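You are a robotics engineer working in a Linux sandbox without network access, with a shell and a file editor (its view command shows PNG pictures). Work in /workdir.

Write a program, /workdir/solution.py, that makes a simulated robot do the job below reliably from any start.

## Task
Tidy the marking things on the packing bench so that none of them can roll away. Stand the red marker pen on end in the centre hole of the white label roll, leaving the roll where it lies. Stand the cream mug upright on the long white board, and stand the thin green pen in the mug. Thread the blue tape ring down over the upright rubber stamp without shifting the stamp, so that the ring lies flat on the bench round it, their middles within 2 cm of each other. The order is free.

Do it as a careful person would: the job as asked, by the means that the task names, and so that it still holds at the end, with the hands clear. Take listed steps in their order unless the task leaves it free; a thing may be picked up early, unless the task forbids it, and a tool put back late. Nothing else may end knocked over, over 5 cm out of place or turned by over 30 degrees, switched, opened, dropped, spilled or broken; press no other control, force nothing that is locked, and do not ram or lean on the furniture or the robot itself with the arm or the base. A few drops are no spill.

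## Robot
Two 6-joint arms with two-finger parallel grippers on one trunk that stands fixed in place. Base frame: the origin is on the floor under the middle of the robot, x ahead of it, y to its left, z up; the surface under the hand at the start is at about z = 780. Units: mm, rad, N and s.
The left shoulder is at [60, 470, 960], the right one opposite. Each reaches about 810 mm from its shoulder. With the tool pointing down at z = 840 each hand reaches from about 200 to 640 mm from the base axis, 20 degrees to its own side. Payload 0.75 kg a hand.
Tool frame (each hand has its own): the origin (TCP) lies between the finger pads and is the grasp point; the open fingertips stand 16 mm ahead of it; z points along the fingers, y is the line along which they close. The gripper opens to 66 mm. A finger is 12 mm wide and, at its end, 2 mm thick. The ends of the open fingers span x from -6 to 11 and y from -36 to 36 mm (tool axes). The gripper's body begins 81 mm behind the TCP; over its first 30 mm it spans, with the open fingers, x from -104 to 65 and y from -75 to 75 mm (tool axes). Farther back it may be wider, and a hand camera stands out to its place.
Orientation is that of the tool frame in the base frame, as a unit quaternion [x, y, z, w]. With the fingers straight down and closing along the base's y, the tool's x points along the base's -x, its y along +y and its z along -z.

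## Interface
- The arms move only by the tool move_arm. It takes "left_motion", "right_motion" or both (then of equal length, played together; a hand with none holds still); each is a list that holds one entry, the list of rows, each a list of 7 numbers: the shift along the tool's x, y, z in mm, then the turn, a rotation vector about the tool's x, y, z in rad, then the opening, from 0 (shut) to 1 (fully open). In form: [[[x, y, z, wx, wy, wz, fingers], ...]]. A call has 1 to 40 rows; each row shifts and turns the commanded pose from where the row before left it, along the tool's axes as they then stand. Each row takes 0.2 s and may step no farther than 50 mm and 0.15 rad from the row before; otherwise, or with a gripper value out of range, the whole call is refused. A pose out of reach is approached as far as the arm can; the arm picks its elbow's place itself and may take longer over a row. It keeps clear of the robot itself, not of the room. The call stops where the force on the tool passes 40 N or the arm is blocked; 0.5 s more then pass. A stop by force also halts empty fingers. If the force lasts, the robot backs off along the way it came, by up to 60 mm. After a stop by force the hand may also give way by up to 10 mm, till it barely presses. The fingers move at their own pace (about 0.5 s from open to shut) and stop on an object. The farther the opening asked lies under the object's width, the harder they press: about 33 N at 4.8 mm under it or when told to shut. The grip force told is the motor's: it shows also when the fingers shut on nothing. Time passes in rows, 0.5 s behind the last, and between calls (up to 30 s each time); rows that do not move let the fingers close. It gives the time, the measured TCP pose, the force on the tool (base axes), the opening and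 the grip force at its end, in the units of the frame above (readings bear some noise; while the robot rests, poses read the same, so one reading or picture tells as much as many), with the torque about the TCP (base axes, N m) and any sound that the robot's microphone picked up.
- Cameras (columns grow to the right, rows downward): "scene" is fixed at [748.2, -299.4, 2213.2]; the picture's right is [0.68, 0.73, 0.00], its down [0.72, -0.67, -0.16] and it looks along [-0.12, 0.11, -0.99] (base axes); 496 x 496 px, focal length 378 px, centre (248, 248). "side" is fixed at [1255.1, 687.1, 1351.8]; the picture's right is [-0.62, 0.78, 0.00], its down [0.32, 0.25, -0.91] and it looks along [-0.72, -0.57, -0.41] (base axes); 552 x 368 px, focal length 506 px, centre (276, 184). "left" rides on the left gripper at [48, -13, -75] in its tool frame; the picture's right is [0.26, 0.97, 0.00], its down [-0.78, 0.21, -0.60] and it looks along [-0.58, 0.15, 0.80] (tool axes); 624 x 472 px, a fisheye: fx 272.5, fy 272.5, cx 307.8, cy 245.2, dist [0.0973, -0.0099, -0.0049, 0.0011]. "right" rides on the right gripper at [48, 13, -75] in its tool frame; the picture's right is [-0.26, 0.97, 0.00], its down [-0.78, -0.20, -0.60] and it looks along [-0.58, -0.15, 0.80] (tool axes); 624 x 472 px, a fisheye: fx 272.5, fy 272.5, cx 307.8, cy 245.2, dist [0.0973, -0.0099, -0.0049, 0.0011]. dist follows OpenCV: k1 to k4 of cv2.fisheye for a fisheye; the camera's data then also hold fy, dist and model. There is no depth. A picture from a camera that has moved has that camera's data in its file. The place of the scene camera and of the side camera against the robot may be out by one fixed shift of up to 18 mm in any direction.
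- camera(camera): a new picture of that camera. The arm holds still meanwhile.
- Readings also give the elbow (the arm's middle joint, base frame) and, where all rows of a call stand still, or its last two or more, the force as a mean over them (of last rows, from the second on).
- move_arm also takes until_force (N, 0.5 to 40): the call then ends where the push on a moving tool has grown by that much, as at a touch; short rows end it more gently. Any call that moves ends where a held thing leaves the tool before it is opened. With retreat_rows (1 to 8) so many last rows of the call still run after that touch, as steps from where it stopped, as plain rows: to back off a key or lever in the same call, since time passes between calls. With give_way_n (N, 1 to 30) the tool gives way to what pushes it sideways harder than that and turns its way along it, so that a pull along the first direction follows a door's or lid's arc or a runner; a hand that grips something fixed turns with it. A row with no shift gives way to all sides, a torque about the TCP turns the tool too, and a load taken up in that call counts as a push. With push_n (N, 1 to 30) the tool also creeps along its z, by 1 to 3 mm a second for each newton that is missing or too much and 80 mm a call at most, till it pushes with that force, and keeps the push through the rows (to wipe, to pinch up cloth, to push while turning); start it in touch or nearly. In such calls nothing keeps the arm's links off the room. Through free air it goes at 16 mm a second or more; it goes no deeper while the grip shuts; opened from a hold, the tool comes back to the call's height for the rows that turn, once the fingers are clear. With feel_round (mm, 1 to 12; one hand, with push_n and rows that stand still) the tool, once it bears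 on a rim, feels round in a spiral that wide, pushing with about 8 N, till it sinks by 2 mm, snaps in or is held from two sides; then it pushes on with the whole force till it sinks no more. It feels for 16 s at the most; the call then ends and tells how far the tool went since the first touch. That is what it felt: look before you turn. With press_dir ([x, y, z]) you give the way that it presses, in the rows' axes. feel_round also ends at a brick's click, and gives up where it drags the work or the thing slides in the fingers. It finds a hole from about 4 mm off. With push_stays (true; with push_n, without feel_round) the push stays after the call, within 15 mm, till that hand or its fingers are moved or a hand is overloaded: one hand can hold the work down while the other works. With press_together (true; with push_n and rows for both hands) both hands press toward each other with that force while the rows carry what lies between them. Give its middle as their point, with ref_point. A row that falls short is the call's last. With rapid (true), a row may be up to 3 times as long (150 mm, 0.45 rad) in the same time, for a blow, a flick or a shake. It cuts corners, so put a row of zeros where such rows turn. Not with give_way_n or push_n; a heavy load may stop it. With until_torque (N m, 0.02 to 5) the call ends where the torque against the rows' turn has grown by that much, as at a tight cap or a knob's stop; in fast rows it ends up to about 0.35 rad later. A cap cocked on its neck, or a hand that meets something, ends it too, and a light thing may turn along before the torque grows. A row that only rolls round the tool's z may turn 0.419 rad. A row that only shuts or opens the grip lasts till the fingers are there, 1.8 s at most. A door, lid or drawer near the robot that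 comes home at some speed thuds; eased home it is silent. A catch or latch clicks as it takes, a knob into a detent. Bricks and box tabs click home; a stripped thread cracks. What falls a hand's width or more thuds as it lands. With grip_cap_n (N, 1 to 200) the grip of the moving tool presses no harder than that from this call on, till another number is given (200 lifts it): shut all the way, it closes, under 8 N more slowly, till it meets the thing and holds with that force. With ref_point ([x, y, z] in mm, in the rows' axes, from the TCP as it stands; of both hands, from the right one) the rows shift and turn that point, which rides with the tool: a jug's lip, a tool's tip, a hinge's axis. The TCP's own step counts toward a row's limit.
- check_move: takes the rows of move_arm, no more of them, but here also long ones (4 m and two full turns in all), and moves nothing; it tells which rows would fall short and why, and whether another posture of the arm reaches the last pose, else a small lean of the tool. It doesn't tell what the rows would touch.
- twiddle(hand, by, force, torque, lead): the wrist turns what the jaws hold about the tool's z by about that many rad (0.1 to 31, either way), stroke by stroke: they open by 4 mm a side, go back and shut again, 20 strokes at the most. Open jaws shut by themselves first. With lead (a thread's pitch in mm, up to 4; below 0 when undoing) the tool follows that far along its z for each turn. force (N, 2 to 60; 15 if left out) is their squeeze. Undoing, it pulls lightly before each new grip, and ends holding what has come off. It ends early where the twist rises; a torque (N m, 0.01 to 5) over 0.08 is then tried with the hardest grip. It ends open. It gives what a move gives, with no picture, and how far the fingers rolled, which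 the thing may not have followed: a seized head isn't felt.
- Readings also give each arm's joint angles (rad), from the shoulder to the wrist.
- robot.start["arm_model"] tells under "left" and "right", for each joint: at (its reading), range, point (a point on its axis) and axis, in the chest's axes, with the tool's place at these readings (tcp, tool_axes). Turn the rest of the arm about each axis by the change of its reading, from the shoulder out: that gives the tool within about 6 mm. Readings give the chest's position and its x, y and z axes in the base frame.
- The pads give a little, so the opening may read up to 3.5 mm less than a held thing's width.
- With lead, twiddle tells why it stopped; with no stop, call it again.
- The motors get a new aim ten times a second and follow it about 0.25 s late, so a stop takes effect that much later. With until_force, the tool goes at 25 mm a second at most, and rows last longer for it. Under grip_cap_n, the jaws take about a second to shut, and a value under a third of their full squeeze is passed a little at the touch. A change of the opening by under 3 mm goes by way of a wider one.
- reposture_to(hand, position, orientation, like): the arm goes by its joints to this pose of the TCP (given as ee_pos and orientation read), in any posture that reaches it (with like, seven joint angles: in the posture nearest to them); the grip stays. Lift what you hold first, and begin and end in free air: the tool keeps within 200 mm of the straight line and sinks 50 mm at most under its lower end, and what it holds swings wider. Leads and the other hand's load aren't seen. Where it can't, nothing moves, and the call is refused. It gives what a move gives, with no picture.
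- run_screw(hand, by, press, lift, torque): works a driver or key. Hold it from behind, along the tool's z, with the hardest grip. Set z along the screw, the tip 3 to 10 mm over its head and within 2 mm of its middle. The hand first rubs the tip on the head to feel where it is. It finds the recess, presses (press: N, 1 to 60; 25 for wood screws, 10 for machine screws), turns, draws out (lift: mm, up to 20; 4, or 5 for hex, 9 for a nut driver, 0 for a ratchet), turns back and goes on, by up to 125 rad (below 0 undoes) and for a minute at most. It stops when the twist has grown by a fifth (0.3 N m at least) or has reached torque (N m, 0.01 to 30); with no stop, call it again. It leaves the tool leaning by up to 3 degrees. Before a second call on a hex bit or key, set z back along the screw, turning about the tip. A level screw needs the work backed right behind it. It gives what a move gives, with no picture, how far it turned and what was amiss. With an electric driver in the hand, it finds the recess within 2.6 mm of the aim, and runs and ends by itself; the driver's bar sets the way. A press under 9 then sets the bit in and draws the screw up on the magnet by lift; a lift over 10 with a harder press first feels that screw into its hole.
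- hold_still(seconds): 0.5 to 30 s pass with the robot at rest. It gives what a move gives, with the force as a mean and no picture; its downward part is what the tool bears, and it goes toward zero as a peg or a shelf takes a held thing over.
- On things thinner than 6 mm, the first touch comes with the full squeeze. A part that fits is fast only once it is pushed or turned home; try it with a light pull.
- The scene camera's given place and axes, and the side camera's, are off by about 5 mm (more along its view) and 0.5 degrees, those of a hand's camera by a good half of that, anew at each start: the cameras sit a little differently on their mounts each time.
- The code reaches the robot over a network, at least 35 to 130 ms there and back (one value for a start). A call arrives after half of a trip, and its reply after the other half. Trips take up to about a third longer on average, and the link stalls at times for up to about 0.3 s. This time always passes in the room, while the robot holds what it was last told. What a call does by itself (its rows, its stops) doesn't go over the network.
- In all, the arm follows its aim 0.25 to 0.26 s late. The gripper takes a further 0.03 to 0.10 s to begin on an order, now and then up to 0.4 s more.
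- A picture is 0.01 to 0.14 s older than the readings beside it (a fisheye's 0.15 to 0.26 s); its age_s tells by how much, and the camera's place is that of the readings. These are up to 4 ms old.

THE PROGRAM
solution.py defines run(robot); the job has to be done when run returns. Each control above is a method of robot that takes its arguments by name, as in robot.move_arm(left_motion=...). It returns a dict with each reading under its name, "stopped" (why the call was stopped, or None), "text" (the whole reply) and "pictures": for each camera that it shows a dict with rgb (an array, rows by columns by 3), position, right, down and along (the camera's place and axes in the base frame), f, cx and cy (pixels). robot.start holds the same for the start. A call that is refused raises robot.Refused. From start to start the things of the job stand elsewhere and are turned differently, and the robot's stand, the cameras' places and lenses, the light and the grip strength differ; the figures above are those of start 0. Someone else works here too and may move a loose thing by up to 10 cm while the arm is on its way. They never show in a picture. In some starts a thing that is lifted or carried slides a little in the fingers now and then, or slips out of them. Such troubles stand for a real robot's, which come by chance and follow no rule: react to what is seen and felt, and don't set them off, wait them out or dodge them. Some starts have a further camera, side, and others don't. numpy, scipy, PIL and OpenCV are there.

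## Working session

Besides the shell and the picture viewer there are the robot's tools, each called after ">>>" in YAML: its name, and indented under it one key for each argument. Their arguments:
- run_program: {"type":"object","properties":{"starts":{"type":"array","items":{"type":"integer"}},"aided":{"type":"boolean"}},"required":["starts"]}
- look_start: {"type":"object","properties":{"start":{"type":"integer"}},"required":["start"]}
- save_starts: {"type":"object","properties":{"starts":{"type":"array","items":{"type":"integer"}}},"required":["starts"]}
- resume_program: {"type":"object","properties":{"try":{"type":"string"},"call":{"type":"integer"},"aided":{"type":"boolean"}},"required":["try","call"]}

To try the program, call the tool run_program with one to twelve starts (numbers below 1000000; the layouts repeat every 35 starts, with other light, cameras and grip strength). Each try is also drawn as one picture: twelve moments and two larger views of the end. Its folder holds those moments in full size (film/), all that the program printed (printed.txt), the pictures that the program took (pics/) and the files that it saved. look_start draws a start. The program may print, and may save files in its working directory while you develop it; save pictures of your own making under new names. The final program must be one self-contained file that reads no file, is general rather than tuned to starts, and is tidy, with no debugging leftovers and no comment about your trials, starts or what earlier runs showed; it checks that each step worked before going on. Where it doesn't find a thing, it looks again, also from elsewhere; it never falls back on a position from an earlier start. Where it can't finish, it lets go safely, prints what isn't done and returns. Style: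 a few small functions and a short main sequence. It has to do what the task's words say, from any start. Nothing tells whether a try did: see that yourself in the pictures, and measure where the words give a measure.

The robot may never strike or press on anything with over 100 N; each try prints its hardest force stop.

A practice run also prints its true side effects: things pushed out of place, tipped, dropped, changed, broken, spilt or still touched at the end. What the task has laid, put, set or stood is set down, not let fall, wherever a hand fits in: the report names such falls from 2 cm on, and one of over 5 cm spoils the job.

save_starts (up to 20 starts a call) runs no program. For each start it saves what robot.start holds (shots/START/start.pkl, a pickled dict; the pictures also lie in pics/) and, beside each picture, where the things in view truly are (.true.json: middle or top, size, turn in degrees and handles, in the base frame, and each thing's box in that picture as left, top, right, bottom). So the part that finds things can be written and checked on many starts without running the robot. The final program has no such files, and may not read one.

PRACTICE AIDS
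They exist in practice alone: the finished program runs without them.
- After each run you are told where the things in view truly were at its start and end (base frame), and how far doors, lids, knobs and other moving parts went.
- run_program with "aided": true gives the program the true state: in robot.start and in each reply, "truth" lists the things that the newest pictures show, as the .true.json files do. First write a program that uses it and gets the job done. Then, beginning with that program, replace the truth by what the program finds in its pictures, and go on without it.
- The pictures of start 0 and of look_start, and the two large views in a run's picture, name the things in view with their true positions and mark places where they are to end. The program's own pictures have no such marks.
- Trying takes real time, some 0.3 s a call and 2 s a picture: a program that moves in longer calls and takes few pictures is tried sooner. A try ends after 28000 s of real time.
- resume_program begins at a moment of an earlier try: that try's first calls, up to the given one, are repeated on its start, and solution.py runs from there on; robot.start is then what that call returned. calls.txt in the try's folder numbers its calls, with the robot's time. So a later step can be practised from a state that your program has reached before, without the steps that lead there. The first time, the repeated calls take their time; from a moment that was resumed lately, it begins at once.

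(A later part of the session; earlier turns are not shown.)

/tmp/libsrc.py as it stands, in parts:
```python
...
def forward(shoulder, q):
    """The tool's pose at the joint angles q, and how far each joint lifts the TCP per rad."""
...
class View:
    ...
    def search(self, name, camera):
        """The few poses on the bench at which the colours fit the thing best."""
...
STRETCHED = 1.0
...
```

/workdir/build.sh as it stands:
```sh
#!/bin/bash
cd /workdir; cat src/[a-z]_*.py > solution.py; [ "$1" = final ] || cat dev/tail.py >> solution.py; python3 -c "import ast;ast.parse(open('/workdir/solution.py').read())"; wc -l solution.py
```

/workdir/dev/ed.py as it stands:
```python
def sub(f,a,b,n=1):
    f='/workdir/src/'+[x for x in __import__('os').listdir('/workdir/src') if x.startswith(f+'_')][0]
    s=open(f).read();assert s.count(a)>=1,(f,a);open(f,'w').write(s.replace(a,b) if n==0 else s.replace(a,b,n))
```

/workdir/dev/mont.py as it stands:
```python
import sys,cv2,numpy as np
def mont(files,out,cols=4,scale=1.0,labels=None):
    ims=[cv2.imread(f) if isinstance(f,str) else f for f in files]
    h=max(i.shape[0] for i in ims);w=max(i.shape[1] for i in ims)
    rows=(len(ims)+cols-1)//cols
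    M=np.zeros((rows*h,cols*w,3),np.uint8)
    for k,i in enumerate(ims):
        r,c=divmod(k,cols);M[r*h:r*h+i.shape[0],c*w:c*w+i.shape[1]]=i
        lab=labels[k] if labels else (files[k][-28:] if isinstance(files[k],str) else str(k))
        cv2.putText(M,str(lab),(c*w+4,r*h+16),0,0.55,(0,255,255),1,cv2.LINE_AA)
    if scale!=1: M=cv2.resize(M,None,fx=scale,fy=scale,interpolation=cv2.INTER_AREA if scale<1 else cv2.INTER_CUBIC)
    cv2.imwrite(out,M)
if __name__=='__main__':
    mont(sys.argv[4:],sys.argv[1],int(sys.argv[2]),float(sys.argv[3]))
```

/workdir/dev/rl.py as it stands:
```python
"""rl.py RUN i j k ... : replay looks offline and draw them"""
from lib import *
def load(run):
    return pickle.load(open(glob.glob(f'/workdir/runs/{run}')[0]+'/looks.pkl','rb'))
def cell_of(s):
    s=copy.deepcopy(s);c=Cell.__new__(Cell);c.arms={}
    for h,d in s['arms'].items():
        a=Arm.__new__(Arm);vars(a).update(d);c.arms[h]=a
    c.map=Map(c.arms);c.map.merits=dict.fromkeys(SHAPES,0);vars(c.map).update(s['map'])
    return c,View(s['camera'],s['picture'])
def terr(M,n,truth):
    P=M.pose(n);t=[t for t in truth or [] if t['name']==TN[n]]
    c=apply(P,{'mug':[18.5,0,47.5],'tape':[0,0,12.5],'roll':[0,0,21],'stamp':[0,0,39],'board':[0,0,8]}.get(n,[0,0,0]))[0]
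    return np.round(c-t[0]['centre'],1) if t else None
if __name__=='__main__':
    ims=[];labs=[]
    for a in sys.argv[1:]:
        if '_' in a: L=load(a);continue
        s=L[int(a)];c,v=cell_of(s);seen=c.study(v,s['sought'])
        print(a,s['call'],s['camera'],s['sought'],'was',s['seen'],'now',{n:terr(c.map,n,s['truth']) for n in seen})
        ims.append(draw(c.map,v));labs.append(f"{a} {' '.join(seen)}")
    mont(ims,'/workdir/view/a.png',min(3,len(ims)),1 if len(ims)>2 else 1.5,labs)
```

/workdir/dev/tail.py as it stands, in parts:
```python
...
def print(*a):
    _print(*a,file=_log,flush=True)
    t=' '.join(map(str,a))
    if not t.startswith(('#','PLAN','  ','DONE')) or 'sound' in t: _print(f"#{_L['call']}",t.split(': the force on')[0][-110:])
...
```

>>> run_program:
  starts: [36,41,42,43,44,45,46,47,48,49]
  aided: true

```text
start 36: the program ran to its end; ended at 223 s after 108 calls; force stops 0; side effects: none; picture: runs/024_start36/film.png
truly, at the start (base frame, mm): marker pen middle [402.0, 356.0, 789.0], turned 124.0 degrees; large label roll middle [410.0, 200.0, 801.0], turned -90.0 degrees; mug middle [368.0, 479.0, 827.0], turned 9.0 degrees; stop board middle [799.0, 294.0, 788.0], turned 98.0 degrees; pen middle [323.0, 134.0, 785.0], turned 77.0 degrees; masking tape middle [298.0, -229.0, 792.0], turned -165.0 degrees; packing bench top top [550.0, -290.0, 780.0], turned -90.0 degrees; paper scrap middle [469.0, -668.0, 780.0], turned -90.0 degrees
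truly, at the end (base frame, mm): marker pen middle [408.0, 197.0, 847.0], turned 44.0 degrees; large label roll middle [410.0, 200.0, 801.0], turned -90.0 degrees; mug middle [682.0, 248.0, 843.0], turned -96.0 degrees; stop board middle [799.0, 294.0, 788.0], turned 98.0 degrees; pen middle [692.0, 245.0, 870.0], turned 113.0 degrees; masking tape middle [489.0, -19.0, 792.0], turned 145.0 degrees; packing bench top top [550.0, -290.0, 780.0], turned -90.0 degrees; paper scrap middle [469.0, -668.0, 780.0], turned -90.0 degrees
truly, parts that move: bulb box flap turns from 0 (shut) to 150 (open) degrees: 0 at the start, 0 to 0 on the way, 0 at the end; bulb box flap turns from 0 (shut) to 150 (open) degrees: 0 at the start, 0 to 0 on the way, 0 at the end; bulb box flap turns from 0 (shut) to 150 (open) degrees: 0 at the start, 0 to 0 on the way, 0 at the end; bulb box flap turns from 0 (shut) to 150 (open) degrees: 0 at the start, 0 to 0 on the way, 0 at the end
picks  mug pen tape marker

start 41: the program ran to its end; ended at 206 s after 100 calls; force stops 0; side effects: none; picture: runs/024_start41/film.png
truly, at the start (base frame, mm): marker pen middle [350.0, 209.0, 789.0], turned 42.0 degrees; large label roll middle [410.0, 100.0, 801.0], turned -90.0 degrees; mug middle [476.0, 348.0, 827.0], turned -90.0 degrees; stop board middle [770.0, 193.0, 789.0], turned -69.0 degrees; pen middle [325.0, 25.0, 785.0], turned -83.0 degrees; masking tape middle [286.0, -245.0, 792.0], turned -78.0 degrees; packing bench top top [550.0, -390.0, 780.0], turned -90.0 degrees; rubber stamp middle [269.0, -61.0, 819.0], turned -90.0 degrees; backing paper strip middle [485.0, 50.0, 780.0], its own corners [[457.0, 132.0, 780.0], [484.0, -36.0, 781.0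], [513.0, -32.0, 781.0], [487.0, 136.0, 780.0]], 100% lying open
truly, at the end (base frame, mm): marker pen middle [409.0, 104.0, 847.0], turned -115.0 degrees; large label roll middle [410.0, 100.0, 801.0], turned -90.0 degrees; mug middle [669.0, 150.0, 844.0], turned -28.0 degrees; stop board middle [770.0, 193.0, 789.0], turned -69.0 degrees; pen middle [670.0, 168.0, 868.0], turned -160.0 degrees; masking tape middle [268.0, -60.0, 792.0], turned -38.0 degrees; packing bench top top [550.0, -390.0, 780.0], turned -90.0 degrees
truly, parts that move: bulb box flap turns from 0 (shut) to 150 (open) degrees: 0 at the start, 0 to 0 on the way, 0 at the end; bulb box flap turns from 0 (shut) to 150 (open) degrees: 0 at the start, 0 to 0 on the way, 0 at the end; bulb box flap turns from 0 (shut) to 150 (open) degrees: 0 at the start, 0 to 0 on the way, 0 at the end; bulb box flap turns from 0 (shut) to 150 (open) degrees: 0 at the start, 0 to 0 on the way, 0 at the end
picks  mug pen tape marker

start 42: the program ran to its end; ended at 246 s after 120 calls; force stops 0; side effects: none; picture: runs/024_start42/film.png
truly, at the start (base frame, mm): marker pen middle [384.0, 307.0, 789.0], turned 178.0 degrees; large label roll middle [457.0, 123.0, 801.0], turned -180.0 degrees; mug middle [531.0, 475.0, 827.0], turned 164.0 degrees; stop board middle [773.0, 209.0, 789.0], turned 11.0 degrees; pen middle [337.0, 59.0, 785.0], turned -46.0 degrees; masking tape middle [362.0, -267.0, 792.0], turned 99.0 degrees; packing bench top top [600.0, -340.0, 780.0], turned -90.0 degrees; rubber stamp middle [356.0, -54.0, 819.0], turned -90.0 degrees; backing paper strip middle [535.0, 100.0, 780.0], its own corners [[507.0, 182.0, 780.0], [534.0, 14.0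, 781.0], [563.0, 18.0, 781.0], [537.0, 186.0, 780.0]], 100% lying open
truly, at the end (base frame, mm): marker pen middle [457.0, 122.0, 847.0], turned -95.0 degrees; large label roll middle [457.0, 123.0, 801.0], turned -180.0 degrees; mug middle [723.0, 326.0, 845.0], turned 167.0 degrees; stop board middle [773.0, 209.0, 789.0], turned 11.0 degrees; pen middle [733.0, 324.0, 863.0], turned -31.0 degrees; masking tape middle [355.0, -55.0, 792.0], turned 129.0 degrees; packing bench top top [600.0, -340.0, 780.0], turned -90.0 degrees; paper scrap middle [519.0, -718.0, 780.0], turned -90.0 degrees
truly, parts that move: bulb box flap turns from 0 (shut) to 150 (open) degrees: 0 at the start, 0 to 0 on the way, 0 at the end; bulb box flap turns from 0 (shut) to 150 (open) degrees: 0 at the start, 0 to 0 on the way, 0 at the end; bulb box flap turns from 0 (shut) to 150 (open) degrees: 0 at the start, 0 to 0 on the way, 0 at the end
picks  mug pen tape tape marker

start 43: the program ran to its end; ended at 253 s after 120 calls; force stops 0; side effects: none; picture: runs/024_start43/film.png
truly, at the start (base frame, mm): marker pen middle [235.0, 248.0, 789.0], turned 91.0 degrees; large label roll middle [394.0, 68.0, 801.0], turned 88.0 degrees; mug middle [438.0, 326.0, 827.0], turned -12.0 degrees; stop board middle [737.0, 160.0, 789.0], turned -171.0 degrees; pen middle [270.0, 76.0, 785.0], turned 148.0 degrees; masking tape middle [314.0, -158.0, 792.0], turned -7.0 degrees; packing bench top top [550.0, -390.0, 780.0], turned -90.0 degrees; rubber stamp middle [427.0, -49.0, 819.0], turned -90.0 degrees; backing paper strip middle [485.0, 50.0, 780.0], its own corners [[457.0, 132.0, 780.0], [484.0, -36.0, 781.0], [513.0, -32.0, 781.0],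 [487.0, 136.0, 780.0]], 100% lying open
truly, at the end (base frame, mm): marker pen middle [394.0, 68.0, 847.0], turned -113.0 degrees; large label roll middle [394.0, 68.0, 801.0], turned 88.0 degrees; mug middle [710.0, 255.0, 845.0], turned -82.0 degrees; stop board middle [737.0, 160.0, 789.0], turned -171.0 degrees; pen middle [719.0, 260.0, 868.0], turned -44.0 degrees; masking tape middle [428.0, -48.0, 792.0], turned -16.0 degrees; packing bench top top [550.0, -390.0, 780.0], turned -90.0 degrees
truly, parts that move: bulb box flap turns from 0 (shut) to 150 (open) degrees: 0 at the start, 0 to 0 on the way, 0 at the end; bulb box flap turns from 0 (shut) to 150 (open) degrees: 0 at the start, 0 to 0 on the way, 0 at the end; bulb box flap turns from 0 (shut) to 150 (open) degrees: 0 at the start, 0 to 0 on the way, 0 at the end
picks  mug mug pen tape marker

start 44: the program ran to its end; ended at 619 s after 296 calls; force stops 14, the hardest at 40 N; side effects: none; picture: runs/024_start44/film.png
truly, at the start (base frame, mm): marker pen middle [339.0, 114.0, 789.0], turned -87.0 degrees; large label roll middle [410.0, 100.0, 801.0], turned -90.0 degrees; mug middle [275.0, 420.0, 827.0], turned 167.0 degrees; stop board middle [732.0, 127.0, 789.0], turned 150.0 degrees; pen middle [255.0, -4.0, 785.0], turned 87.0 degrees; masking tape middle [304.0, -269.0, 792.0], turned 167.0 degrees; packing bench top top [550.0, -390.0, 780.0], turned -90.0 degrees; rubber stamp middle [414.0, -161.0, 819.0], turned -90.0 degrees; backing paper strip middle [485.0, 50.0, 780.0], its own corners [[457.0, 132.0, 780.0], [484.0, -36.0, 781.0], [513.0, -32.0, 781.0], [487.0, 136.0, 780.0]], 100% lying open
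truly, at the end (base frame, mm): marker pen middle [411.0, 98.0, 847.0], turned 24.0 degrees; large label roll middle [410.0, 100.0, 801.0], turned -90.0 degrees; mug middle [704.0, 83.0, 844.0], turned 27.0 degrees; stop board middle [732.0, 127.0, 789.0], turned 150.0 degrees; pen middle [668.0, 77.0, 869.0], turned 168.0 degrees; masking tape middle [415.0, -160.0, 792.0], turned 177.0 degrees; packing bench top top [550.0, -390.0, 780.0], turned -90.0 degrees
truly, parts that move: bulb box flap turns from 0 (shut) to 150 (open) degrees: 0 at the start, 0 to 0 on the way, 0 at the end; bulb box flap turns from 0 (shut) to 150 (open) degrees: 0 at the start, 0 to 0 on the way, 0 at the end; bulb box flap turns from 0 (shut) to 150 (open) degrees: 0 at the start, 0 to 0 on the way, 0 at the end; bulb box flap turns from 0 (shut) to 150 (open) degrees: 0 at the start, 0 to 0 on the way, 0 at the end; bulb box flap turns from 0 (shut) to 150 (open) degrees: 0 at the start, 0 to 0 on the way, 0 at the end
#21 While trying to stand the mug on the board: the left arm stopped in row 5 (left hand)
#111 While trying to stand the pen in the mug: the pen is nowhere to be seen
#139 While trying to stand the pen in the mug: the pen is nowhere to be seen
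#239 While trying to stand the pen in the mug: the pen is nowhere to be seen
#267 While trying to stand the pen in the mug: the pen is nowhere to be seen
#295 While trying to stand the pen in the mug: the pen is nowhere to be seen
#295 Not done: stand the pen in the mug
picks  mug mug pen pen pen tape marker marker pen pen pen

start 45: the program ran to its end; ended at 220 s after 108 calls; force stops 0; side effects: none; picture: runs/024_start45/film.png
truly, at the start (base frame, mm): marker pen middle [295.0, 184.0, 789.0], turned -141.0 degrees; large label roll middle [403.0, 70.0, 801.0], turned -92.0 degrees; mug middle [421.0, 394.0, 827.0], turned -150.0 degrees; stop board middle [701.0, 106.0, 788.0], turned -161.0 degrees; pen middle [274.0, 26.0, 785.0], turned -61.0 degrees; masking tape middle [450.0, -197.0, 792.0], turned 94.0 degrees; packing bench top top [550.0, -390.0, 780.0], turned -90.0 degrees; rubber stamp middle [400.0, -59.0, 819.0], turned -90.0 degrees; backing paper strip middle [485.0, 50.0, 780.0], its own corners [[457.0, 132.0, 780.0], [484.0, -36.0, 781.0], [513.0, -32.0, 781.0], [487.0, 136.0, 780.0]], 100% lying open
truly, at the end (base frame, mm): marker pen middle [401.0, 76.0, 847.0], turned -116.0 degrees; large label roll middle [402.0, 71.0, 801.0], turned -92.0 degrees; mug middle [653.0, 199.0, 843.0], turned -86.0 degrees; stop board middle [701.0, 106.0, 788.0], turned -161.0 degrees; pen middle [669.0, 233.0, 870.0], turned -140.0 degrees; masking tape middle [398.0, -59.0, 792.0], turned 89.0 degrees; packing bench top top [550.0, -390.0, 780.0], turned -90.0 degrees
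truly, parts that move: bulb box flap turns from 0 (shut) to 150 (open) degrees: 0 at the start, 0 to 0 on the way, 0 at the end; bulb box flap turns from 0 (shut) to 150 (open) degrees: 0 at the start, 0 to 0 on the way, 0 at the end; bulb box flap turns from 0 (shut) to 150 (open) degrees: 0 at the start, 0 to 0 on the way, 0 at the end; bulb box flap turns from 0 (shut) to 150 (open) degrees: 0 at the start, 0 to 0 on the way, 0 at the end
picks  mug pen tape marker

start 46: the program ran to its end; ended at 297 s after 142 calls; force stops 0; side effects: none; picture: runs/024_start46/film.png
truly, at the start (base frame, mm): marker pen middle [263.0, 143.0, 789.0], turned 37.0 degrees; large label roll middle [365.0, -7.0, 801.0], turned 36.0 degrees; mug middle [338.0, 316.0, 827.0], turned 136.0 degrees; stop board middle [701.0, 49.0, 789.0], turned -161.0 degrees; pen middle [269.0, -205.0, 785.0], turned 142.0 degrees; masking tape middle [394.0, -397.0, 792.0], turned -74.0 degrees; packing bench top top [550.0, -490.0, 780.0], turned -90.0 degrees; backing paper strip middle [485.0, -50.0, 780.0], its own corners [[457.0, 32.0, 780.0], [483.0, -136.0, 781.0], [513.0, -132.0, 781.0], [487.0, 36.0, 780.0]], 100% lying open; rubber stamp middle [504.0, -234.0, 819.0], turned -90.0 degrees
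truly, at the end (base frame, mm): marker pen middle [361.0, -3.0, 847.0], turned -109.0 degrees; large label roll middle [365.0, -7.0, 801.0], turned 36.0 degrees; mug middle [661.0, 176.0, 845.0], turned 64.0 degrees; stop board middle [701.0, 49.0, 789.0], turned -161.0 degrees; pen middle [630.0, 164.0, 872.0], turned -12.0 degrees; masking tape middle [501.0, -233.0, 792.0], turned -43.0 degrees; packing bench top top [550.0, -490.0, 780.0], turned -90.0 degrees
truly, parts that move: bulb box flap turns from 0 (shut) to 150 (open) degrees: 0 at the start, 0 to 0 on the way, 0 at the end; bulb box flap turns from 0 (shut) to 150 (open) degrees: 0 at the start, 0 to 0 on the way, 0 at the end; bulb box flap turns from 0 (shut) to 150 (open) degrees: 0 at the start, 0 to 0 on the way, 0 at the end; bulb box flap turns from 0 (shut) to 150 (open) degrees: 0 at the start, 0 to 0 on the way, 0 at the end; bulb box flap turns from 0 (shut) to 150 (open) degrees: 0 at the start, 0 to 0 on the way, 0 at the end
#13 ft arm stopped in row 21 (left hand): the held thing left the tool; the commanded pose is now the measured one
picks  mug mug pen pen tape marker

start 47: the program ran to its end; ended at 257 s after 129 calls; force stops 0; side effects: none; picture: runs/024_start47/film.png
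truly, at the start (base frame, mm): marker pen middle [282.0, 205.0, 789.0], turned -73.0 degrees; large label roll middle [443.0, 42.0, 801.0], turned 105.0 degrees; mug middle [406.0, 376.0, 827.0], turned 75.0 degrees; stop board middle [719.0, 196.0, 789.0], turned -90.0 degrees; pen middle [310.0, -82.0, 785.0], turned 1.0 degrees; masking tape middle [398.0, -379.0, 792.0], turned -107.0 degrees; packing bench top top [600.0, -440.0, 780.0], turned -90.0 degrees; rubber stamp middle [460.0, -92.0, 819.0], turned -90.0 degrees; backing paper strip middle [535.0, 0.0, 780.0], its own corners [[507.0, 82.0, 780.0], [534.0, -86.0, 781.0], [563.0, -82.0, 781.0], [537.0, 86.0, 780.0]], 100% lying open
truly, at the end (base frame, mm): marker pen middle [443.0, 43.0, 847.0], turned -89.0 degrees; large label roll middle [443.0, 42.0, 801.0], turned 105.0 degrees; mug middle [616.0, 191.0, 844.0], turned 0.0 degrees; stop board middle [719.0, 196.0, 789.0], turned -90.0 degrees; pen middle [590.0, 212.0, 871.0], turned -57.0 degrees; masking tape middle [462.0, -90.0, 792.0], turned -137.0 degrees; packing bench top top [600.0, -440.0, 780.0], turned -90.0 degrees
#42 While trying to stand the pen in the mug: the pen is not in the hand
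picks  mug pen pen tape marker

start 48: the program ran to its end; ended at 211 s after 113 calls; force stops 0; side effects: none; picture: runs/024_start48/film.png
truly, at the start (base frame, mm): marker pen middle [282.0, 239.0, 789.0], turned -45.0 degrees; large label roll middle [410.0, 63.0, 801.0], turned 94.0 degrees; mug middle [422.0, 438.0, 827.0], turned -3.0 degrees; stop board middle [765.0, 217.0, 788.0], turned 84.0 degrees; pen middle [303.0, 49.0, 785.0], turned -97.0 degrees; masking tape middle [344.0, -207.0, 792.0], turned 34.0 degrees; packing bench top top [550.0, -390.0, 780.0], turned -90.0 degrees; paper scrap middle [469.0, -768.0, 780.0], turned -90.0 degrees
truly, at the end (base frame, mm): marker pen middle [411.0, 68.0, 847.0], turned -124.0 degrees; large label roll middle [411.0, 64.0, 801.0], turned 94.0 degrees; mug middle [651.0, 211.0, 843.0], turned -86.0 degrees; stop board middle [765.0, 217.0, 788.0], turned 84.0 degrees; pen middle [664.0, 244.0, 869.0], turned -137.0 degrees; masking tape middle [377.0, -82.0, 792.0], turned 24.0 degrees; packing bench top top [550.0, -390.0, 780.0], turned -90.0 degrees
truly, parts that move: bulb box flap turns from 0 (shut) to 150 (open) degrees: 0 at the start, 0 to 0 on the way, 0 at the end; bulb box flap turns from 0 (shut) to 150 (open) degrees: 0 at the start, 0 to 0 on the way, 0 at the end; bulb box flap turns from 0 (shut) to 150 (open) degrees: 0 at the start, 0 to 0 on the way, 0 at the end
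picks  mug pen tape marker

start 49: the program ran to its end; ended at 210 s after 103 calls; force stops 0; side effects: none; picture: runs/024_start49/film.png
truly, at the start (base frame, mm): marker pen middle [300.0, 304.0, 789.0], turned 63.0 degrees; large label roll middle [409.0, 59.0, 801.0], turned 95.0 degrees; mug middle [468.0, 381.0, 827.0], turned -153.0 degrees; stop board middle [645.0, 138.0, 789.0], turned 177.0 degrees; pen middle [297.0, -48.0, 785.0], turned 71.0 degrees; masking tape middle [266.0, -299.0, 792.0], turned -28.0 degrees; packing bench top top [550.0, -390.0, 780.0], turned -90.0 degrees; rubber stamp middle [407.0, -131.0, 819.0], turned -90.0 degrees; backing paper strip middle [485.0, 50.0, 780.0], its own corners [[457.0, 132.0, 780.0], [484.0, -36.0, 781.0], [513.0, -32.0, 781.0], [487.0, 136.0, 780.0]], 100% lying open
truly, at the end (base frame, mm): marker pen middle [407.0, 63.0, 847.0], turned -101.0 degrees; large label roll middle [409.0, 59.0, 801.0], turned 95.0 degrees; mug middle [665.0, 244.0, 845.0], turned -74.0 degrees; stop board middle [645.0, 138.0, 789.0], turned 177.0 degrees; pen middle [679.0, 269.0, 870.0], turned 22.0 degrees; masking tape middle [407.0, -130.0, 792.0], turned -3.0 degrees; packing bench top top [550.0, -390.0, 780.0], turned -90.0 degrees
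truly, parts that move: bulb box flap turns from 0 (shut) to 150 (open) degrees: 0 at the start, 0 to 0 on the way, 0 at the end; bulb box flap turns from 0 (shut) to 150 (open) degrees: 0 at the start, 0 to 0 on the way, 0 at the end; bulb box flap turns from 0 (shut) to 150 (open) degrees: 0 at the start, 0 to 0 on the way, 0 at the end
picks  mug pen tape marker
```

```bash
cd /workdir && python3 dev/log.py 024_start44 1 88 | grep -v "approach\|PLAN none" | cut -c1-175; python3 dev/log.py 024_start47 32 44 | cut -c1-175;  python3 dev/log.py 024_start44 88 300 | grep -i stop | cut -c1-175
```

```text
#1 r insp/use/park/travel p[269,-552,1039] F[11,-4,6] w=66.0 
#2 l prepare/prepare/insp/travel p[327,430,1054] F[13,-2,3] w=66.0 
#3 LOOK3 left ['mug'] f1.0 mug q0.94 [5. -3.8 0.7] tilt 0/0 
PLAN left board 7.0 lean -35 [-0.52 0.2 2.13 0.5 1.25 -2.5] grip [-34. -12. 90.] -> [686. 92. 892.] -50 [-0.57 0.99 0.76 0.2 0.53 -0.26] 4.1s
#5 LOOK4 left [] f0.88 mug q0.99 [3. -2.3 0.7] tilt 0/0 
#7 LOOK5 left [] f0.97 mug q0.99 [2.9 -2.8 0.7] tilt 0/0 
#10 LOOK6 left [] f0.75 mug q0.92 [3.1 -2.8 0.7] tilt 0/0 
#11 l pick/grip p[330,421,874] F[-1,0,8] w=6.2 
#12 l pick/rise/move p[329,421,900] F[0,1,-13] w=6.0  miss [-0.9 -0. -3.7]
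#13 LOOK7 left [] f0.58 mug* q0.98 [3.8 -1.2 -0.6] tilt 2/2 
PLAN left board 5.53 lean -38 [-0.53 0.16 2.1 0.49 1.38 -2.53] grip [-32. -11. 91.] -> [685. 96. 893.] -50 [-0.57 0.97 0.8 0.2 0.51 -0.25] 0.0s
#14 l place/lower/travel p[680,99,900] F[-14,10,0] w=6.0 
#15 LOOK8 left [] fNone mug* q0.97 [5.6 0.9 1.1] tilt 14/12|board q1.0 [4.1 -1. -0.9] tilt 0/0 
#16 l place/lower/move p[678,99,901] F[-12,8,-3] w=6.0 STOP@11
#17 l place/lower/move p[677,100,903] F[-9,6,-2] w=6.0 STOP@8
#18 l place/lower/move p[677,100,907] F[-11,6,-3] w=6.0 STOP@9
#19 l place/lower/move p[674,102,897] F[0,0,1] w=6.0 STOP@8
#20 l place/lower/move p[675,101,900] F[-6,4,-1] w=6.0 STOP@10
#21 l place/lower/move p[674,102,894] F[2,-2,-1] w=6.0 STOP@5
While trying to stand the mug on the board: the left arm STOP@5
#22 l empty_hand/rise/move p[672,104,905] F[11,-6,-16] w=6.0  miss [-1.6 1.5 -27.3]
#23 l empty_hand/rise/move p[672,101,917] F[-26,17,-6] w=6.0 STOP@5
#24 l empty_hand/rise/move p[671,102,915] F[-20,13,-3] w=6.0 STOP@5
#25 l empty_hand/rise/move p[673,103,918] F[8,-5,-9] w=6.0  miss [-0.6 0.8 -15.7]
PLAN left None 3.02 lean -43 [-0.57 0.96 0.67 0.15 0.77 -0.27] grip [-33. -13. 91.] -> [393. -58. 871.] -33 [-1.07 0.72 1.22 0.33 0.68 -0.55] 0.0s
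#26 l empty_hand/place/lower/travel p[648,83,918] F[2,-1,1] w=6.0 STOP@5
#27 l empty_hand/place/lower/travel p[650,85,917] F[2,-2,1] w=6.0 STOP@4
#28 l empty_hand/place/lower/travel p[647,86,915] F[2,-1,1] w=6.0 STOP@5
#29 l empty_hand/place/lower/travel p[649,87,917] F[-15,10,-2] w=6.0 STOP@5
#30 l empty_hand/place/lower/travel p[650,86,917] F[-6,6,-2] w=6.0 STOP@5
#31 l empty_hand/place/lower/travel p[638,77,916] F[-23,17,-4] w=6.0 STOP@5
#32 l empty_hand p[640,75,887] F[4,-3,9] w=6.2 
#33 l empty_hand/let_go/grip p[640,77,881] F[8,-6,5] w=28.3 
#34 l empty_hand/let_go/rise/move p[640,78,939] F[-2,1,-8] w=28.3  miss [0.4 1.3 -5.]
#35 l insp/travel p[568,131,1037] F[19,-14,3] w=28.3 
#36 LOOK9 left [] f0.98 mug q0.89 [7.4 0.6 0.9] tilt 2/0|board q1.0 [7.2 -1.1 -0.9] tilt 0/0 
DONE? mug False
#37 l prepare/prepare/insp/travel p[598,208,1026] F[-6,2,1] w=28.3 
#38 LOOK10 left ['mug'] f0.87 mug q0.72 [7. -0.3 -1.2] tilt 2/0|board q0.98 [6.8 -0.5 -0.9] tilt 0/0
PLAN left board 10.35 lean -47 [-0.57 0.87 0.98 -0.24 0.5 0.34] grip [-36. 0. 94.] -> [650. 44. 894.] -55 [-0.58 0.94 0.9 -0.46 0.39 0.55] 0.0s
#40 LOOK11 left [] f0.98 mug q0.93 [6.9 0.1 -0.6] tilt 2/0|board q1.0 [6.4 -0.4 -0.9] tilt 0/0 
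#42 LOOK12 left [] f0.85 mug q0.92 [6.9 0.1 -0.4] tilt 2/0|board q1.0 [6.2 -0.3 -0.9] tilt 0/0 
#44 LOOK13 left [] f0.68 mug q0.94 [6.7 0.2 -0.2] tilt 2/0|board q1.0 [6.2 -0.3 -0.9] tilt 0/0 
#45 l pick/grip p[635,76,886] F[-5,3,3] w=7.7 
#46 l pick/rise/move p[633,77,907] F[1,-1,-13] w=6.2  miss [-2. 0.2 -9.2]
#47 LOOK14 left [] f0.62 mug* q0.94 [6.5 0.5 -0.7] tilt 10/9|board q1.0 [6.2 -0.2 -0.9] tilt 0/0 
PLAN left board 2.8 lean -45 [-0.57 0.85 0.95 -0.21 0.59 0.24] grip [-30. 12. 95.] -> [660. 67. 892.] -50 [-0.54 0.96 0.81 -0.37 0.55 0.49] 0.0s
#48 l place/lower/travel p[655,68,930] F[-26,14,-4] w=6.2 
#49 LOOK15 left [] f0.65 mug* q0.94 [7.5 0.8 0.4] tilt 14/12|board q1.0 [6.3 -0.2 -0.9] tilt 0/0 
#50 l place/lower/move p[655,67,912] F[3,-2,3] w=6.2  miss [-0.6 -0.6 -1.5]
#51 LOOK16 left [] f0.6 mug* q0.95 [6.4 1.6 0.9] tilt 14/12|board q1.0 [6.1 -0.1 -0.9] tilt 0/0 
#52 l place/lower/move p[657,66,894] F[5,-3,6] w=5.5  miss [1.6 -1.9 8.3]
#53 LOOK17 left [] fNone mug* q0.92 [6.3 1.2 0.8] tilt 13/11|board q1.0 [6.1 -0.1 -0.9] tilt 0/0 
#54 l place/let_go/grip p[657,65,891] F[-20,11,3] w=27.6 
#55 l place/let_go/rise/move p[656,66,946] F[0,0,-9] w=27.6  miss [-0.7 0.5 1.7]
#56 l insp/travel p[590,139,1033] F[21,-13,2] w=27.6 
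#57 LOOK18 left [] f0.97 mug q0.85 [6.7 0.4 0.4] tilt 2/0|board q0.96 [6.1 -0.3 -0.9] tilt 0/0 
DONE? mug True
#58 l prepare/prepare/insp/travel p[286,26,966] F[7,-12,-2] w=27.6 
#59 LOOK19 left ['pen'] f0.95 pen q0.98 [5.6 -2.9 -0.1] tilt 90/0 
PLAN left mug 1.76 lean 10 [-1.09 0.56 1.7 -0.13 0.73 -2.53] grip [-10. 0. 51.] -> [676. 80. 923.] -87 [-0.69 0.97 1.1 2.28 0.62 -2.42] 0.1s
#61 LOOK20 left [] f0.93 pen q0.94 [5.6 -2.6 -0.1] tilt 90/0 
#63 LOOK21 left [] f1.0 pen q0.91 [5.4 -2.5 -0.1] tilt 90/0 
#66 LOOK22 left [] f0.83 pen q0.93 [5.3 -2.4 -0.2] tilt 90/0 
#67 l pick/grip p[262,47,796] F[2,1,9] w=8.2 
#68 l pick/rise/move p[263,48,820] F[0,1,-10] w=8.2  miss [0. 0.5 -4.7]
#69 LOOK23 left [] f0.58 pen* q0.97 [4.7 -2.5 0.] tilt 93/1 
PLAN left mug 0.72 lean 9 [-1.09 0.51 1.68 -0.12 0.81 -2.61] grip [-12. -1. 48.] -> [674. 80. 921.] -89 [-0.69 0.99 1.1 2.32 0.68 -2.46] 0.0s
#70 l place/lower/travel p[676,87,1054] F[3,-3,4] w=8.2 
#71 LOOK24 left [] fNone pen* q0.8 [4.5 0.5 -5.3] tilt 8/101 
#72 LOOK25 scene [] fNone mug q0.65 [5.9 1. 0.4] tilt 2/0MISSED ['pen']
#73 l place/lower/move p[674,86,1032] F[3,-2,6] w=8.2  miss [1.2 1.7 -0.2]
#74 LOOK26 left [] fNone pen* q0.77 [5. 1.5 -3.4] tilt 7/100 
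#75 l place/lower/move p[673,84,972] F[0,0,5] w=8.2  miss [0.7 0.7 0.1]
#76 LOOK27 left [] fNone pen* q0.74 [5.3 1.5 -3.5] tilt 7/100 
#77 l place/lower/move p[672,81,924] F[-15,12,7] w=8.2  miss [0.2 -1.9 1.6]
#78 LOOK28 left [] fNone mug q0.87 [4.9 1.2 0.3] tilt 2/0 MISSED ['pen']
#79 l place/let_go/grip p[672,81,922] F[-12,8,5] w=32.2 
#80 l place/let_go/rise/move p[672,81,971] F[18,-14,-8] w=32.2  miss [-0.6 0.5 3.3]
#81 l insp/travel p[579,134,1077] F[11,-7,0] w=32.2 
#82 LOOK29 left [] f0.9 mug q0.92 [5.3 1.2 0.9] tilt 2/0
#83 l insp/travel p[584,137,1068] F[-19,13,-9] w=32.2 
#84 LOOK30 left [] f0.9 mug q0.93 [6.6 2.1 1.3] tilt 2/0|pen q0.71 [10.7 -1.6 -7.2] tilt 28/114 
DONE? pen False
#85 LOOK31 left ['pen'] f0.9 mug q0.94 [6.7 2.1 1.4] tilt 2/0MISSED ['pen']
#86 LOOK32 scene ['pen'] fNone mug q0.64 [6.7 2.2 1.4] tilt 2/0MISSED ['pen']
#87 l prepare/prepare/locate/look_at/travel p[308,27,1060] F[3,-4,-5] w=32.2 
#88 LOOK33 left ['pen'] f0.87 mug q0.82 [6.8 2.2 1.4] tilt 2/0MISSED ['pen']
#32 LOOK17 left [] f0.98 pen q0.92 [4.3 1. -0.2] tilt 90/0 
#33 l pick/approach/settle/move p[275,-75,830] F[0,-3,5] w=34.0  miss [-3. -0.4 2.9]
#34 LOOK18 left [] f1.0 pen q0.96 [4.6 0.8 -0.2] tilt 90/0 
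#35 l pick/approach/settle/move p[278,-73,820] F[3,-14,2] w=34.0  miss [0.7 2.1 -7.4]
#36 l pick/approach/settle/move p[280,-77,831] F[-1,6,2] w=34.0  miss [2.2 -1.8 3.3]
#37 l pick/approach/settle/move p[277,-73,830] F[3,-10,5] w=34.0  miss [-0.7 1.8 0.9]
#38 l pick/approach/move p[277,-76,798] F[-2,5,7] w=34.0  miss [-0.7 -1.2 2.5]
#39 LOOK19 left [] f1.0 pen q0.94 [5. 0.6 -0.3] tilt 90/0 
#40 l pick/grip p[277,-77,798] F[2,-14,8] w=10.8 
#41 l pick/rise/move p[278,-77,824] F[0,4,-9] w=0.0  miss [0.3 -0.4 -2.9]
#42 LOOK20 left [] fNone MISSED ['pen']
While trying to stand the pen in the mug: the pen is not in the hand
#43 l empty_hand/let_go/grip p[278,-77,825] F[3,-6,0] w=32.0 
#44 l empty_hand/let_go/rise/move p[276,-78,916] F[-2,10,-7] w=32.0  miss [-0.6 -0.2 -8.3]
DONE? pen False
```

```bash
cd /workdir && grep -A1 "^#1[2-9] \|^#2[0-9] \|^#3[0-2] " runs/024_start44/log.txt | grep -v "LOOK\|^--" | sed 's/<genexpr>\/\|attempt\/\|<lambda>\///g' | cut -c1-330 | head -24; sed -n 14,22p runs/024_start44/calls.txt | cut -c1-250; ls dev
```

```text
#12 t=49.8 l pick/rise/move n=6 p=[329.2, 420.7, 899.5] F=[0.3, 1.0, -12.9] w=6.0 gf=21.5  
     miss [-0.9 -0.  -3.7] [-5. -0. -0.] offs [-1. -8.  0.  7.  4.  6.] q [-0.52  0.16  2.1   0.49  1.38 -2.52]
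PLAN left board 5.53 lean -38 [-0.53  0.16  2.1   0.49  1.38 -2.53] grip [-32. -11.  91.] -> [685.  96. 893.] -50 [-0.57  0.97  0.8   0.2   0.51 -0.25] 0.0s
#14 t=56.6 l place/lower/travel n=29 p=[680.0, 99.3, 899.9] F=[-14.4, 10.4, 0.0] w=6.0 gf=20.9  
#16 t=59.7 l place/lower/move n=15 p=[677.5, 99.0, 900.7] F=[-11.7, 7.8, -2.6] w=6.0 gf=21.0 stopped in row 11 (left hand): the force on the tool passed its limit at 40 N (the readings are from after the stop); the commanded pose is now the measured one 
#17 t=61.9 l place/lower/move n=14 p=[676.9, 99.8, 903.4] F=[-8.6, 5.8, -2.0] w=6.0 gf=20.9 stopped in row 8 (left hand): the force on the tool passed its limit at 40 N (the readings are from after the stop); the commanded pose is now the measured one 
#18 t=64.4 l place/lower/move n=14 p=[676.8, 99.8, 906.6] F=[-11.3, 6.4, -2.9] w=6.0 gf=21.1 stopped in row 9 (left hand): the force on the tool passed its limit at 40 N (the readings are from after the stop); the commanded pose is now the measured one 
#19 t=66.5 l place/lower/move n=14 p=[674.0, 101.9, 896.7] F=[-0.3, 0.2, 0.8] w=6.0 gf=21.2 stopped in row 8 (left hand): the force on the tool passed its limit at 40 N (the readings are from after the stop); the commanded pose is now the measured one 
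#20 t=69.4 l place/lower/move n=14 p=[675.2, 100.6, 899.6] F=[-5.7, 4.1, -1.1] w=6.0 gf=20.8 stopped in row 10 (left hand): the force on the tool passed its limit at 40 N (the readings are from after the stop); the commanded pose is now the measured one 
#21 t=70.9 l place/lower/move n=13 p=[674.3, 101.9, 893.5] F=[2.1, -1.5, -0.6] w=6.0 gf=21.0 stopped in row 5 (left hand): the force on the tool passed its limit at 40 N (the readings are from after the stop); the commanded pose is now the measured one 
While trying to stand the mug on the board: the left arm stopped in row 5 (left hand): the force on the tool passed its limit at 40 N (the readings are from after the stop); the commanded pose is now the measured one
#22 t=72.9 l empty_hand/rise/move n=7 p=[672.0, 103.8, 905.3] F=[11.0, -6.4, -15.7] w=6.0 gf=20.5  
     miss [ -1.6   1.5 -27.3] [-7. 31.  4.] offs [  1. -28. -25. -11.  19.  13.] q [-0.57  0.97  0.69  0.16  0.75 -0.27]
#23 t=74.6 l empty_hand/rise/move n=5 p=[671.6, 101.4, 917.4] F=[-25.8, 16.8, -6.0] w=6.0 gf=21.3 stopped in row 5 (left hand): the force on the tool passed its limit at 40 N (the readings are from after the stop); the commanded pose is now the measured one 
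#24 t=76.2 l empty_hand/rise/move n=5 p=[671.0, 102.5, 914.9] F=[-19.5, 12.7, -3.4] w=6.0 gf=20.9 stopped in row 5 (left hand): the force on the tool passed its limit at 40 N (the readings are from after the stop); the commanded pose is now the measured one 
#25 t=78.0 l empty_hand/rise/move n=6 p=[673.1, 102.9, 918.0] F=[8.2, -5.0, -9.0] w=6.0 gf=20.7  
     miss [ -0.6   0.8 -15.7] [-3. 20.  1.] offs [ -0. -19.  -5.  -2.   5.   2.] q [-0.57  0.96  0.67  0.15  0.77 -0.27]
#26 t=79.7 l empty_hand/place/lower/travel n=19 p=[647.7, 83.3, 917.8] F=[1.7, -1.2, 0.7] w=6.0 gf=20.6 stopped in row 5 (left hand): the force on the tool passed its limit at 40 N (the readings are from after the stop); the commanded pose is now the measured one 
#27 t=81.1 l empty_hand/place/lower/travel n=20 p=[650.0, 85.0, 916.8] F=[2.2, -2.1, 1.1] w=6.0 gf=21.3 stopped in row 4 (left hand): the force on the tool passed its limit at 40 N (the readings are from after the stop); the commanded pose is now the measured one 
#28 t=82.7 l empty_hand/place/lower/travel n=20 p=[647.1, 85.9, 914.9] F=[2.1, -0.7, 1.0] w=6.0 gf=21.7 stopped in row 5 (left hand): the force on the tool passed its limit at 40 N (the readings are from after the stop); the commanded pose is now the measured one 
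#29 t=84.1 l empty_hand/place/lower/travel n=20 p=[649.3, 86.7, 917.1] F=[-14.7, 10.4, -2.5] w=6.0 gf=20.4 stopped in row 5 (left hand): the force on the tool passed its limit at 40 N (the readings are from after the stop); the commanded pose is now the measured one 
#30 t=85.6 l empty_hand/place/lower/travel n=20 p=[650.4, 86.4, 917.4] F=[-6.0, 6.2, -2.1] w=6.0 gf=20.4 stopped in row 5 (left hand): the force on the tool passed its limit at 40 N (the readings are from after the stop); the commanded pose is now the measured one 
#31 t=87.2 l empty_hand/place/lower/travel n=19 p=[638.0, 77.3, 915.7] F=[-22.8, 17.0, -4.2] w=6.0 gf=21.3 stopped in row 5 (left hand): the force on the tool passed its limit at 40 N (the readings are from after the stop); the commanded pose is now the measured one 
#32 t=89.2 l empty_hand n=7 p=[639.9, 75.3, 887.3] F=[4.0, -2.6, 8.7] w=6.2 gf=21.5  
14 56.6 s move_arm
15 56.7 s camera
16 59.7 s move_arm
17 61.9 s move_arm
18 64.4 s move_arm
19 66.5 s move_arm
20 69.4 s move_arm
21 70.9 s move_arm
22 72.9 s move_arm
dbg.py
dims.py
ed.py
errm.py
fing.py
fing2.py
fit_003_start0.pkl
fit_003_start35.pkl
fr.py
fr2.py
fr3.py
fr4.py
kin.py
lib.py
log.py
mkres.sh
mont.py
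pen.py
ra.py
rl.py
rq.py
shape.py
summ.py
sysid.py
t_app.py
t_diag.py
t_far.py
t_merit.py
t_plan.py
t_start.py
tail.py
views.pkl
vis0.py
```

```bash
cd /workdir/dev && cat > sag.py <<'E'
from lib import *
import re
D={}
for f in sorted(glob.glob('/workdir/runs/02[1-9]_*/log.txt')):
    L=open(f).read().split('\n')
    for a,b in zip(L,L[1:]):
        if not b.startswith('     miss'): continue
        v=[np.array(x.split(),float) for x in re.findall(r'\[([^\]]*)\]',b)]
        w=float(re.search(r'w=([\d.]+)',a)[1]);z=float(re.search(r'p=\[.*?, .*?, (.*?)\]',a)[1])
        if 'settle' in a and 'approach' in a or 'let_go' in a: k='free'
        elif 'pick/rise' in a or 'lower' in a and abs(v[0][2])<6 and v[2][1]<5: k='mug' if w<7.5 else 'tape' if w>45 else 'rod'
        else: continue
        D.setdefault(k,[]).append(np.r_[v[2],forward(np.zeros(3),v[3])[1]])
for k,d in D.items():
    d=np.array(d);print(k,len(d))
    for j in(1,2,4):
        A=np.c_[d[:,6+j],np.ones(len(d))];c=np.linalg.lstsq(A,d[:,j],rcond=None)[0];print('  j',j,c*[100,1],(d[:,j]-A@c).std().round(1),'lever',d[:,6+j].min().round(),d[:,6+j].max().round())
E
python3 sag.py; cd ..; for r in runs/02[1-4]_*; do python3 dev/log.py $(basename $r) | grep -A3 "^PLAN left board.*0.0s" | grep -v "LOOK\|PLAN none\|^--" | sed 's/PLAN.*-> //; s/ l place.lower.//; s/F\[[^]]*\]//' | tr '\n' ' ' | cut -c1-200; echo; done
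```

```text
free 251
  j 1 [3.1  4.79] 9.6 lever -729.0 -245.0
  j 2 [-0.01  3.2 ] 7.8 lever -449.0 -142.0
  j 4 [ 0.21 -2.56] 7.9 lever -148.0 158.0
mug 60
  j 1 [ 3.4 -3.2] 8.8 lever -730.0 -245.0
  j 2 [-2.51 -6.69] 6.1 lever -445.0 -151.0
  j 4 [ 7.5  -3.52] 7.7 lever -143.0 99.0
rod 261
  j 1 [ 2.01 -2.99] 6.7 lever -720.0 -247.0
  j 2 [0.36 3.21] 6.2 lever -462.0 -95.0
  j 4 [-0.97  0.07] 5.9 lever -62.0 171.0
tape 198
  j 1 [ 6.88 19.51] 7.2 lever -624.0 -274.0
  j 2 [ -9.79 -21.33] 13.4 lever -357.0 -185.0
  j 4 [11.99 -5.73] 8.9 lever -55.0 28.0
[590. 222. 884.] -25 [-0.56 0.73 1.1 0.41 1.09 -1.14] 0.0s #14travel p[586,227,923]  w=5.3  

[652. 262. 886.] -30 [-0.43 0.77 1.04 0.35 0.92 -0.74] 0.0s #13travel p[649,262,923]  w=5.4  

[730. 247. 890.] -45 [-0.3 0.9 0.9 -0.14 0.55 0.19] 0.0s #14travel p[732,240,918]  w=5.3  #16move p[728,243,917]  w=5.3 STOP@9 

[631. 137. 885.] -35 [-0.45 0.85 0.93 -0.37 0.84 0.66] 0.0s #13travel p[627,132,932]  w=5.4  #15move p[625,133,908]  w=5.4  miss [-0.8 -1.2 -0.1] 

[672. 247. 887.] -35 [-0.28 0.79 1.03 -0.34 0.78 0.61] 0.0s #13travel p[673,256,929]  w=4.3  #15move p[675,256,915]  w=4.3  miss [-0.5 0.5 -1.4] 

[685. 96. 892.] -50 [-0.57 0.97 0.8 0.21 0.5 -0.27] 0.0s #14travel p[439,326,898]  w=0.0 stopped in row 10 (left hand): the held thing left the tool; the commanded pose is now the measured one  While 

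[660. 290. 884.] -30 [-0.38 0.76 1.07 0.36 0.89 -0.75] 0.0s #14travel p[657,284,929]  w=6.1  #16move p[654,283,908]  w=6.1  miss [1.6 -0.5 0.9] 

[621. 150. 883.] -29 [-0.6 0.85 0.91 0.31 0.95 -0.65] 0.0s #14travel p[619,160,919]  w=5.9  

[667. 171. 888.] -40 [-0.38 0.86 0.95 -0.41 0.72 0.64] 0.0s #20travel p[662,178,926]  w=3.8  #22move p[655,184,912]  w=3.8  miss [0.9 -0.5 2.8] 

[619. 113. 887.] -35 [-0.64 0.85 0.92 0.34 0.84 -0.6] 0.0s #14travel p[616,114,937]  w=5.7  #16move p[612,110,912]  w=5.7  miss [1.3 -2.2 3.9] 


[572. 222. 883.] -15 [-0.38 0.72 1.09 -0.22 1.17 0.93] 0.0s #13travel p[566,228,909]  w=3.7  #15move p[567,227,907]  w=3.7  miss [-0.5 0.3 -1.8] 

[657. 332. 886.] -30 [-0.34 0.76 1.07 0.45 0.98 -1.] 0.0s #14travel p[657,317,938]  w=5.5  #16move p[659,319,918]  w=5.5  miss [1. -0.4 -0.2] 

[679. 259. 886.] -35 [-0.23 0.84 0.95 -0.42 0.87 0.77] 0.0s #13travel p[680,264,905]  w=5.5  #15move p[687,262,918]  w=5.5  miss [2.8 -2.1 3.7] 

[670. 302. 884.] -30 [-0.36 0.79 1.01 0.36 0.92 -0.75] 0.0s #13travel p[671,299,922]  w=5.3  

[625. 136. 895.] -35 [-0.45 0.82 0.96 -0.37 0.84 0.65] 0.0s #13travel p[625,141,933]  w=3.5  #15move p[622,139,921]  w=3.5  miss [0.6 -0.2 0.7] 

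[721. 298. 891.] -40 [-0.18 0.89 0.88 -0.39 0.77 0.62] 0.0s #13travel p[714,302,928]  w=4.6  #15move p[707,302,912]  w=4.6  miss [-0.4 1.2 -0.8] 

[700. 307. 887.] -35 [-0.33 0.85 0.93 0.37 0.86 -0.67] 0.0s #23travel p[700,311,924]  w=5.6  #25move p[691,312,904]  w=5.6  miss [-2. 1.9 -8.3] 

[685. 96. 893.] -50 [-0.57 0.97 0.8 0.2 0.51 -0.25] 0.0s #14travel p[680,99,900]  w=6.0  #16move p[678,99,901]  w=6.0 STOP@11 [650. 44. 894.] -55 [-0.58 0.94 0.9 -0.46 0.39 0.55] 0.0s #39 l pick/appro

[628. 195. 886.] -30 [-0.36 0.79 1.02 -0.37 0.93 0.78] 0.0s #13travel p[630,203,929]  w=5.4  #15move p[626,203,915]  w=5.4  miss [0.6 0.5 1.2] 

[631. 134. 885.] -30 [-0.53 0.87 0.87 -0.01 0.88 0.01] 0.0s #13travel p[586,149,903]  w=0.0 stopped in row 21 (left hand): the held thing left the tool; the commanded pose is now the measured one  Whi

[595. 227. 882.] -20 [-0.5 0.72 1.1 0.26 1.06 -0.77] 0.0s #18travel p[588,230,915]  w=5.2  

[644. 261. 884.] -30 [-0.43 0.75 1.11 0.37 0.88 -0.76] 0.0s #14travel p[642,264,919]  w=6.0  

[632. 232. 889.] -30 [-0.31 0.72 1.14 -0.34 0.85 0.71] 0.0s #13travel p[629,241,927]  w=3.6  #15move p[629,237,911]  w=3.6  miss [1.1 -0.8 2.1] 
```

```bash
cd /workdir/dev && cat > /tmp/e.py <<'E'
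from ed import sub
sub('e','''        self.push = np.clip(self.push + change / 0.002, -1, 1)
''','''        self.push = np.clip(self.push + change / (0.002 if q[2] > STRETCHED else 0.0001), -1, 1)
''')
E
PYTHONPATH=. python3 /tmp/e.py; cat mkres.sh; python3 rl.py 024_start44 29 30 31 024_start47 19 20 21 && python3 -c "
import cv2;im=cv2.imread('/workdir/view/a.png');cv2.imwrite('/workdir/view/a.png',cv2.resize(im,None,fx=.85,fy=.85,interpolation=cv2.INTER_AREA))"
```

```text
#!/bin/bash
# mkres.sh RUN LOOK  < body   : solution.py that resumes from a saved look (cell c, robot)
cd /workdir; ./build.sh >/dev/null
cat >> solution.py <<EOT

def _run(robot):
    s=_pk.load(open('/workdir/runs/$1/looks.pkl','rb'))[$2]
    c=Cell.__new__(Cell);c.arms={};c.robot=robot
    for h,d in s['arms'].items():
        a=Arm.__new__(Arm);vars(a).update(d);a.robot=robot;c.arms[h]=a
    c.map=Map(c.arms);vars(c.map).update(s['map']);c.hand=s['camera'] if s['camera']!='scene' else 'left'
    _L['truth']=s['truth'];_L['call']=s['call']
    c.study(View(s['camera'],s['picture']),s['sought'])
EOT
sed 's/^/    /' >> solution.py
29 82 left [] was {'board', 'mug'} now {'board': array([ 5.3,  0.2, -0.9]), 'mug': array([5.3, 1.2, 0.9])}
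30 84 left [] was {'board', 'pen', 'mug'} now {'pen': array([10.7, -1.6, -7.2]), 'board': array([ 6.3,  1.1, -0.9]), 'mug': array([6.6, 2.1, 1.3])}
31 85 left ['pen'] was {'board', 'mug'} now {'board': array([ 6.3,  1.1, -0.9]), 'mug': array([6.7, 2.1, 1.4])}
19 39 left [] was {'stamp', 'pen', 'board', 'marker'} now {'stamp': array([ 6.5, -1.7, -0.2]), 'pen': array([ 5. ,  0.6, -0.3]), 'board': array([ 4. , -3.3, -0.9]), 'marker': array([ 7.7, -0. , -0.3])}
20 42 left [] was {'tape', 'marker'} now {'tape': array([ 4.4, -2.7,  0.6]), 'marker': array([ 7.6,  0. , -0.3])}
21 46 left ['pen'] was {'stamp', 'pen', 'marker'} now {'stamp': array([ 6.3, -1.3, -0.2]), 'pen': array([ 4.5,  1. , -0. ]), 'marker': array([ 7.5,  0.1, -0.3])}
```

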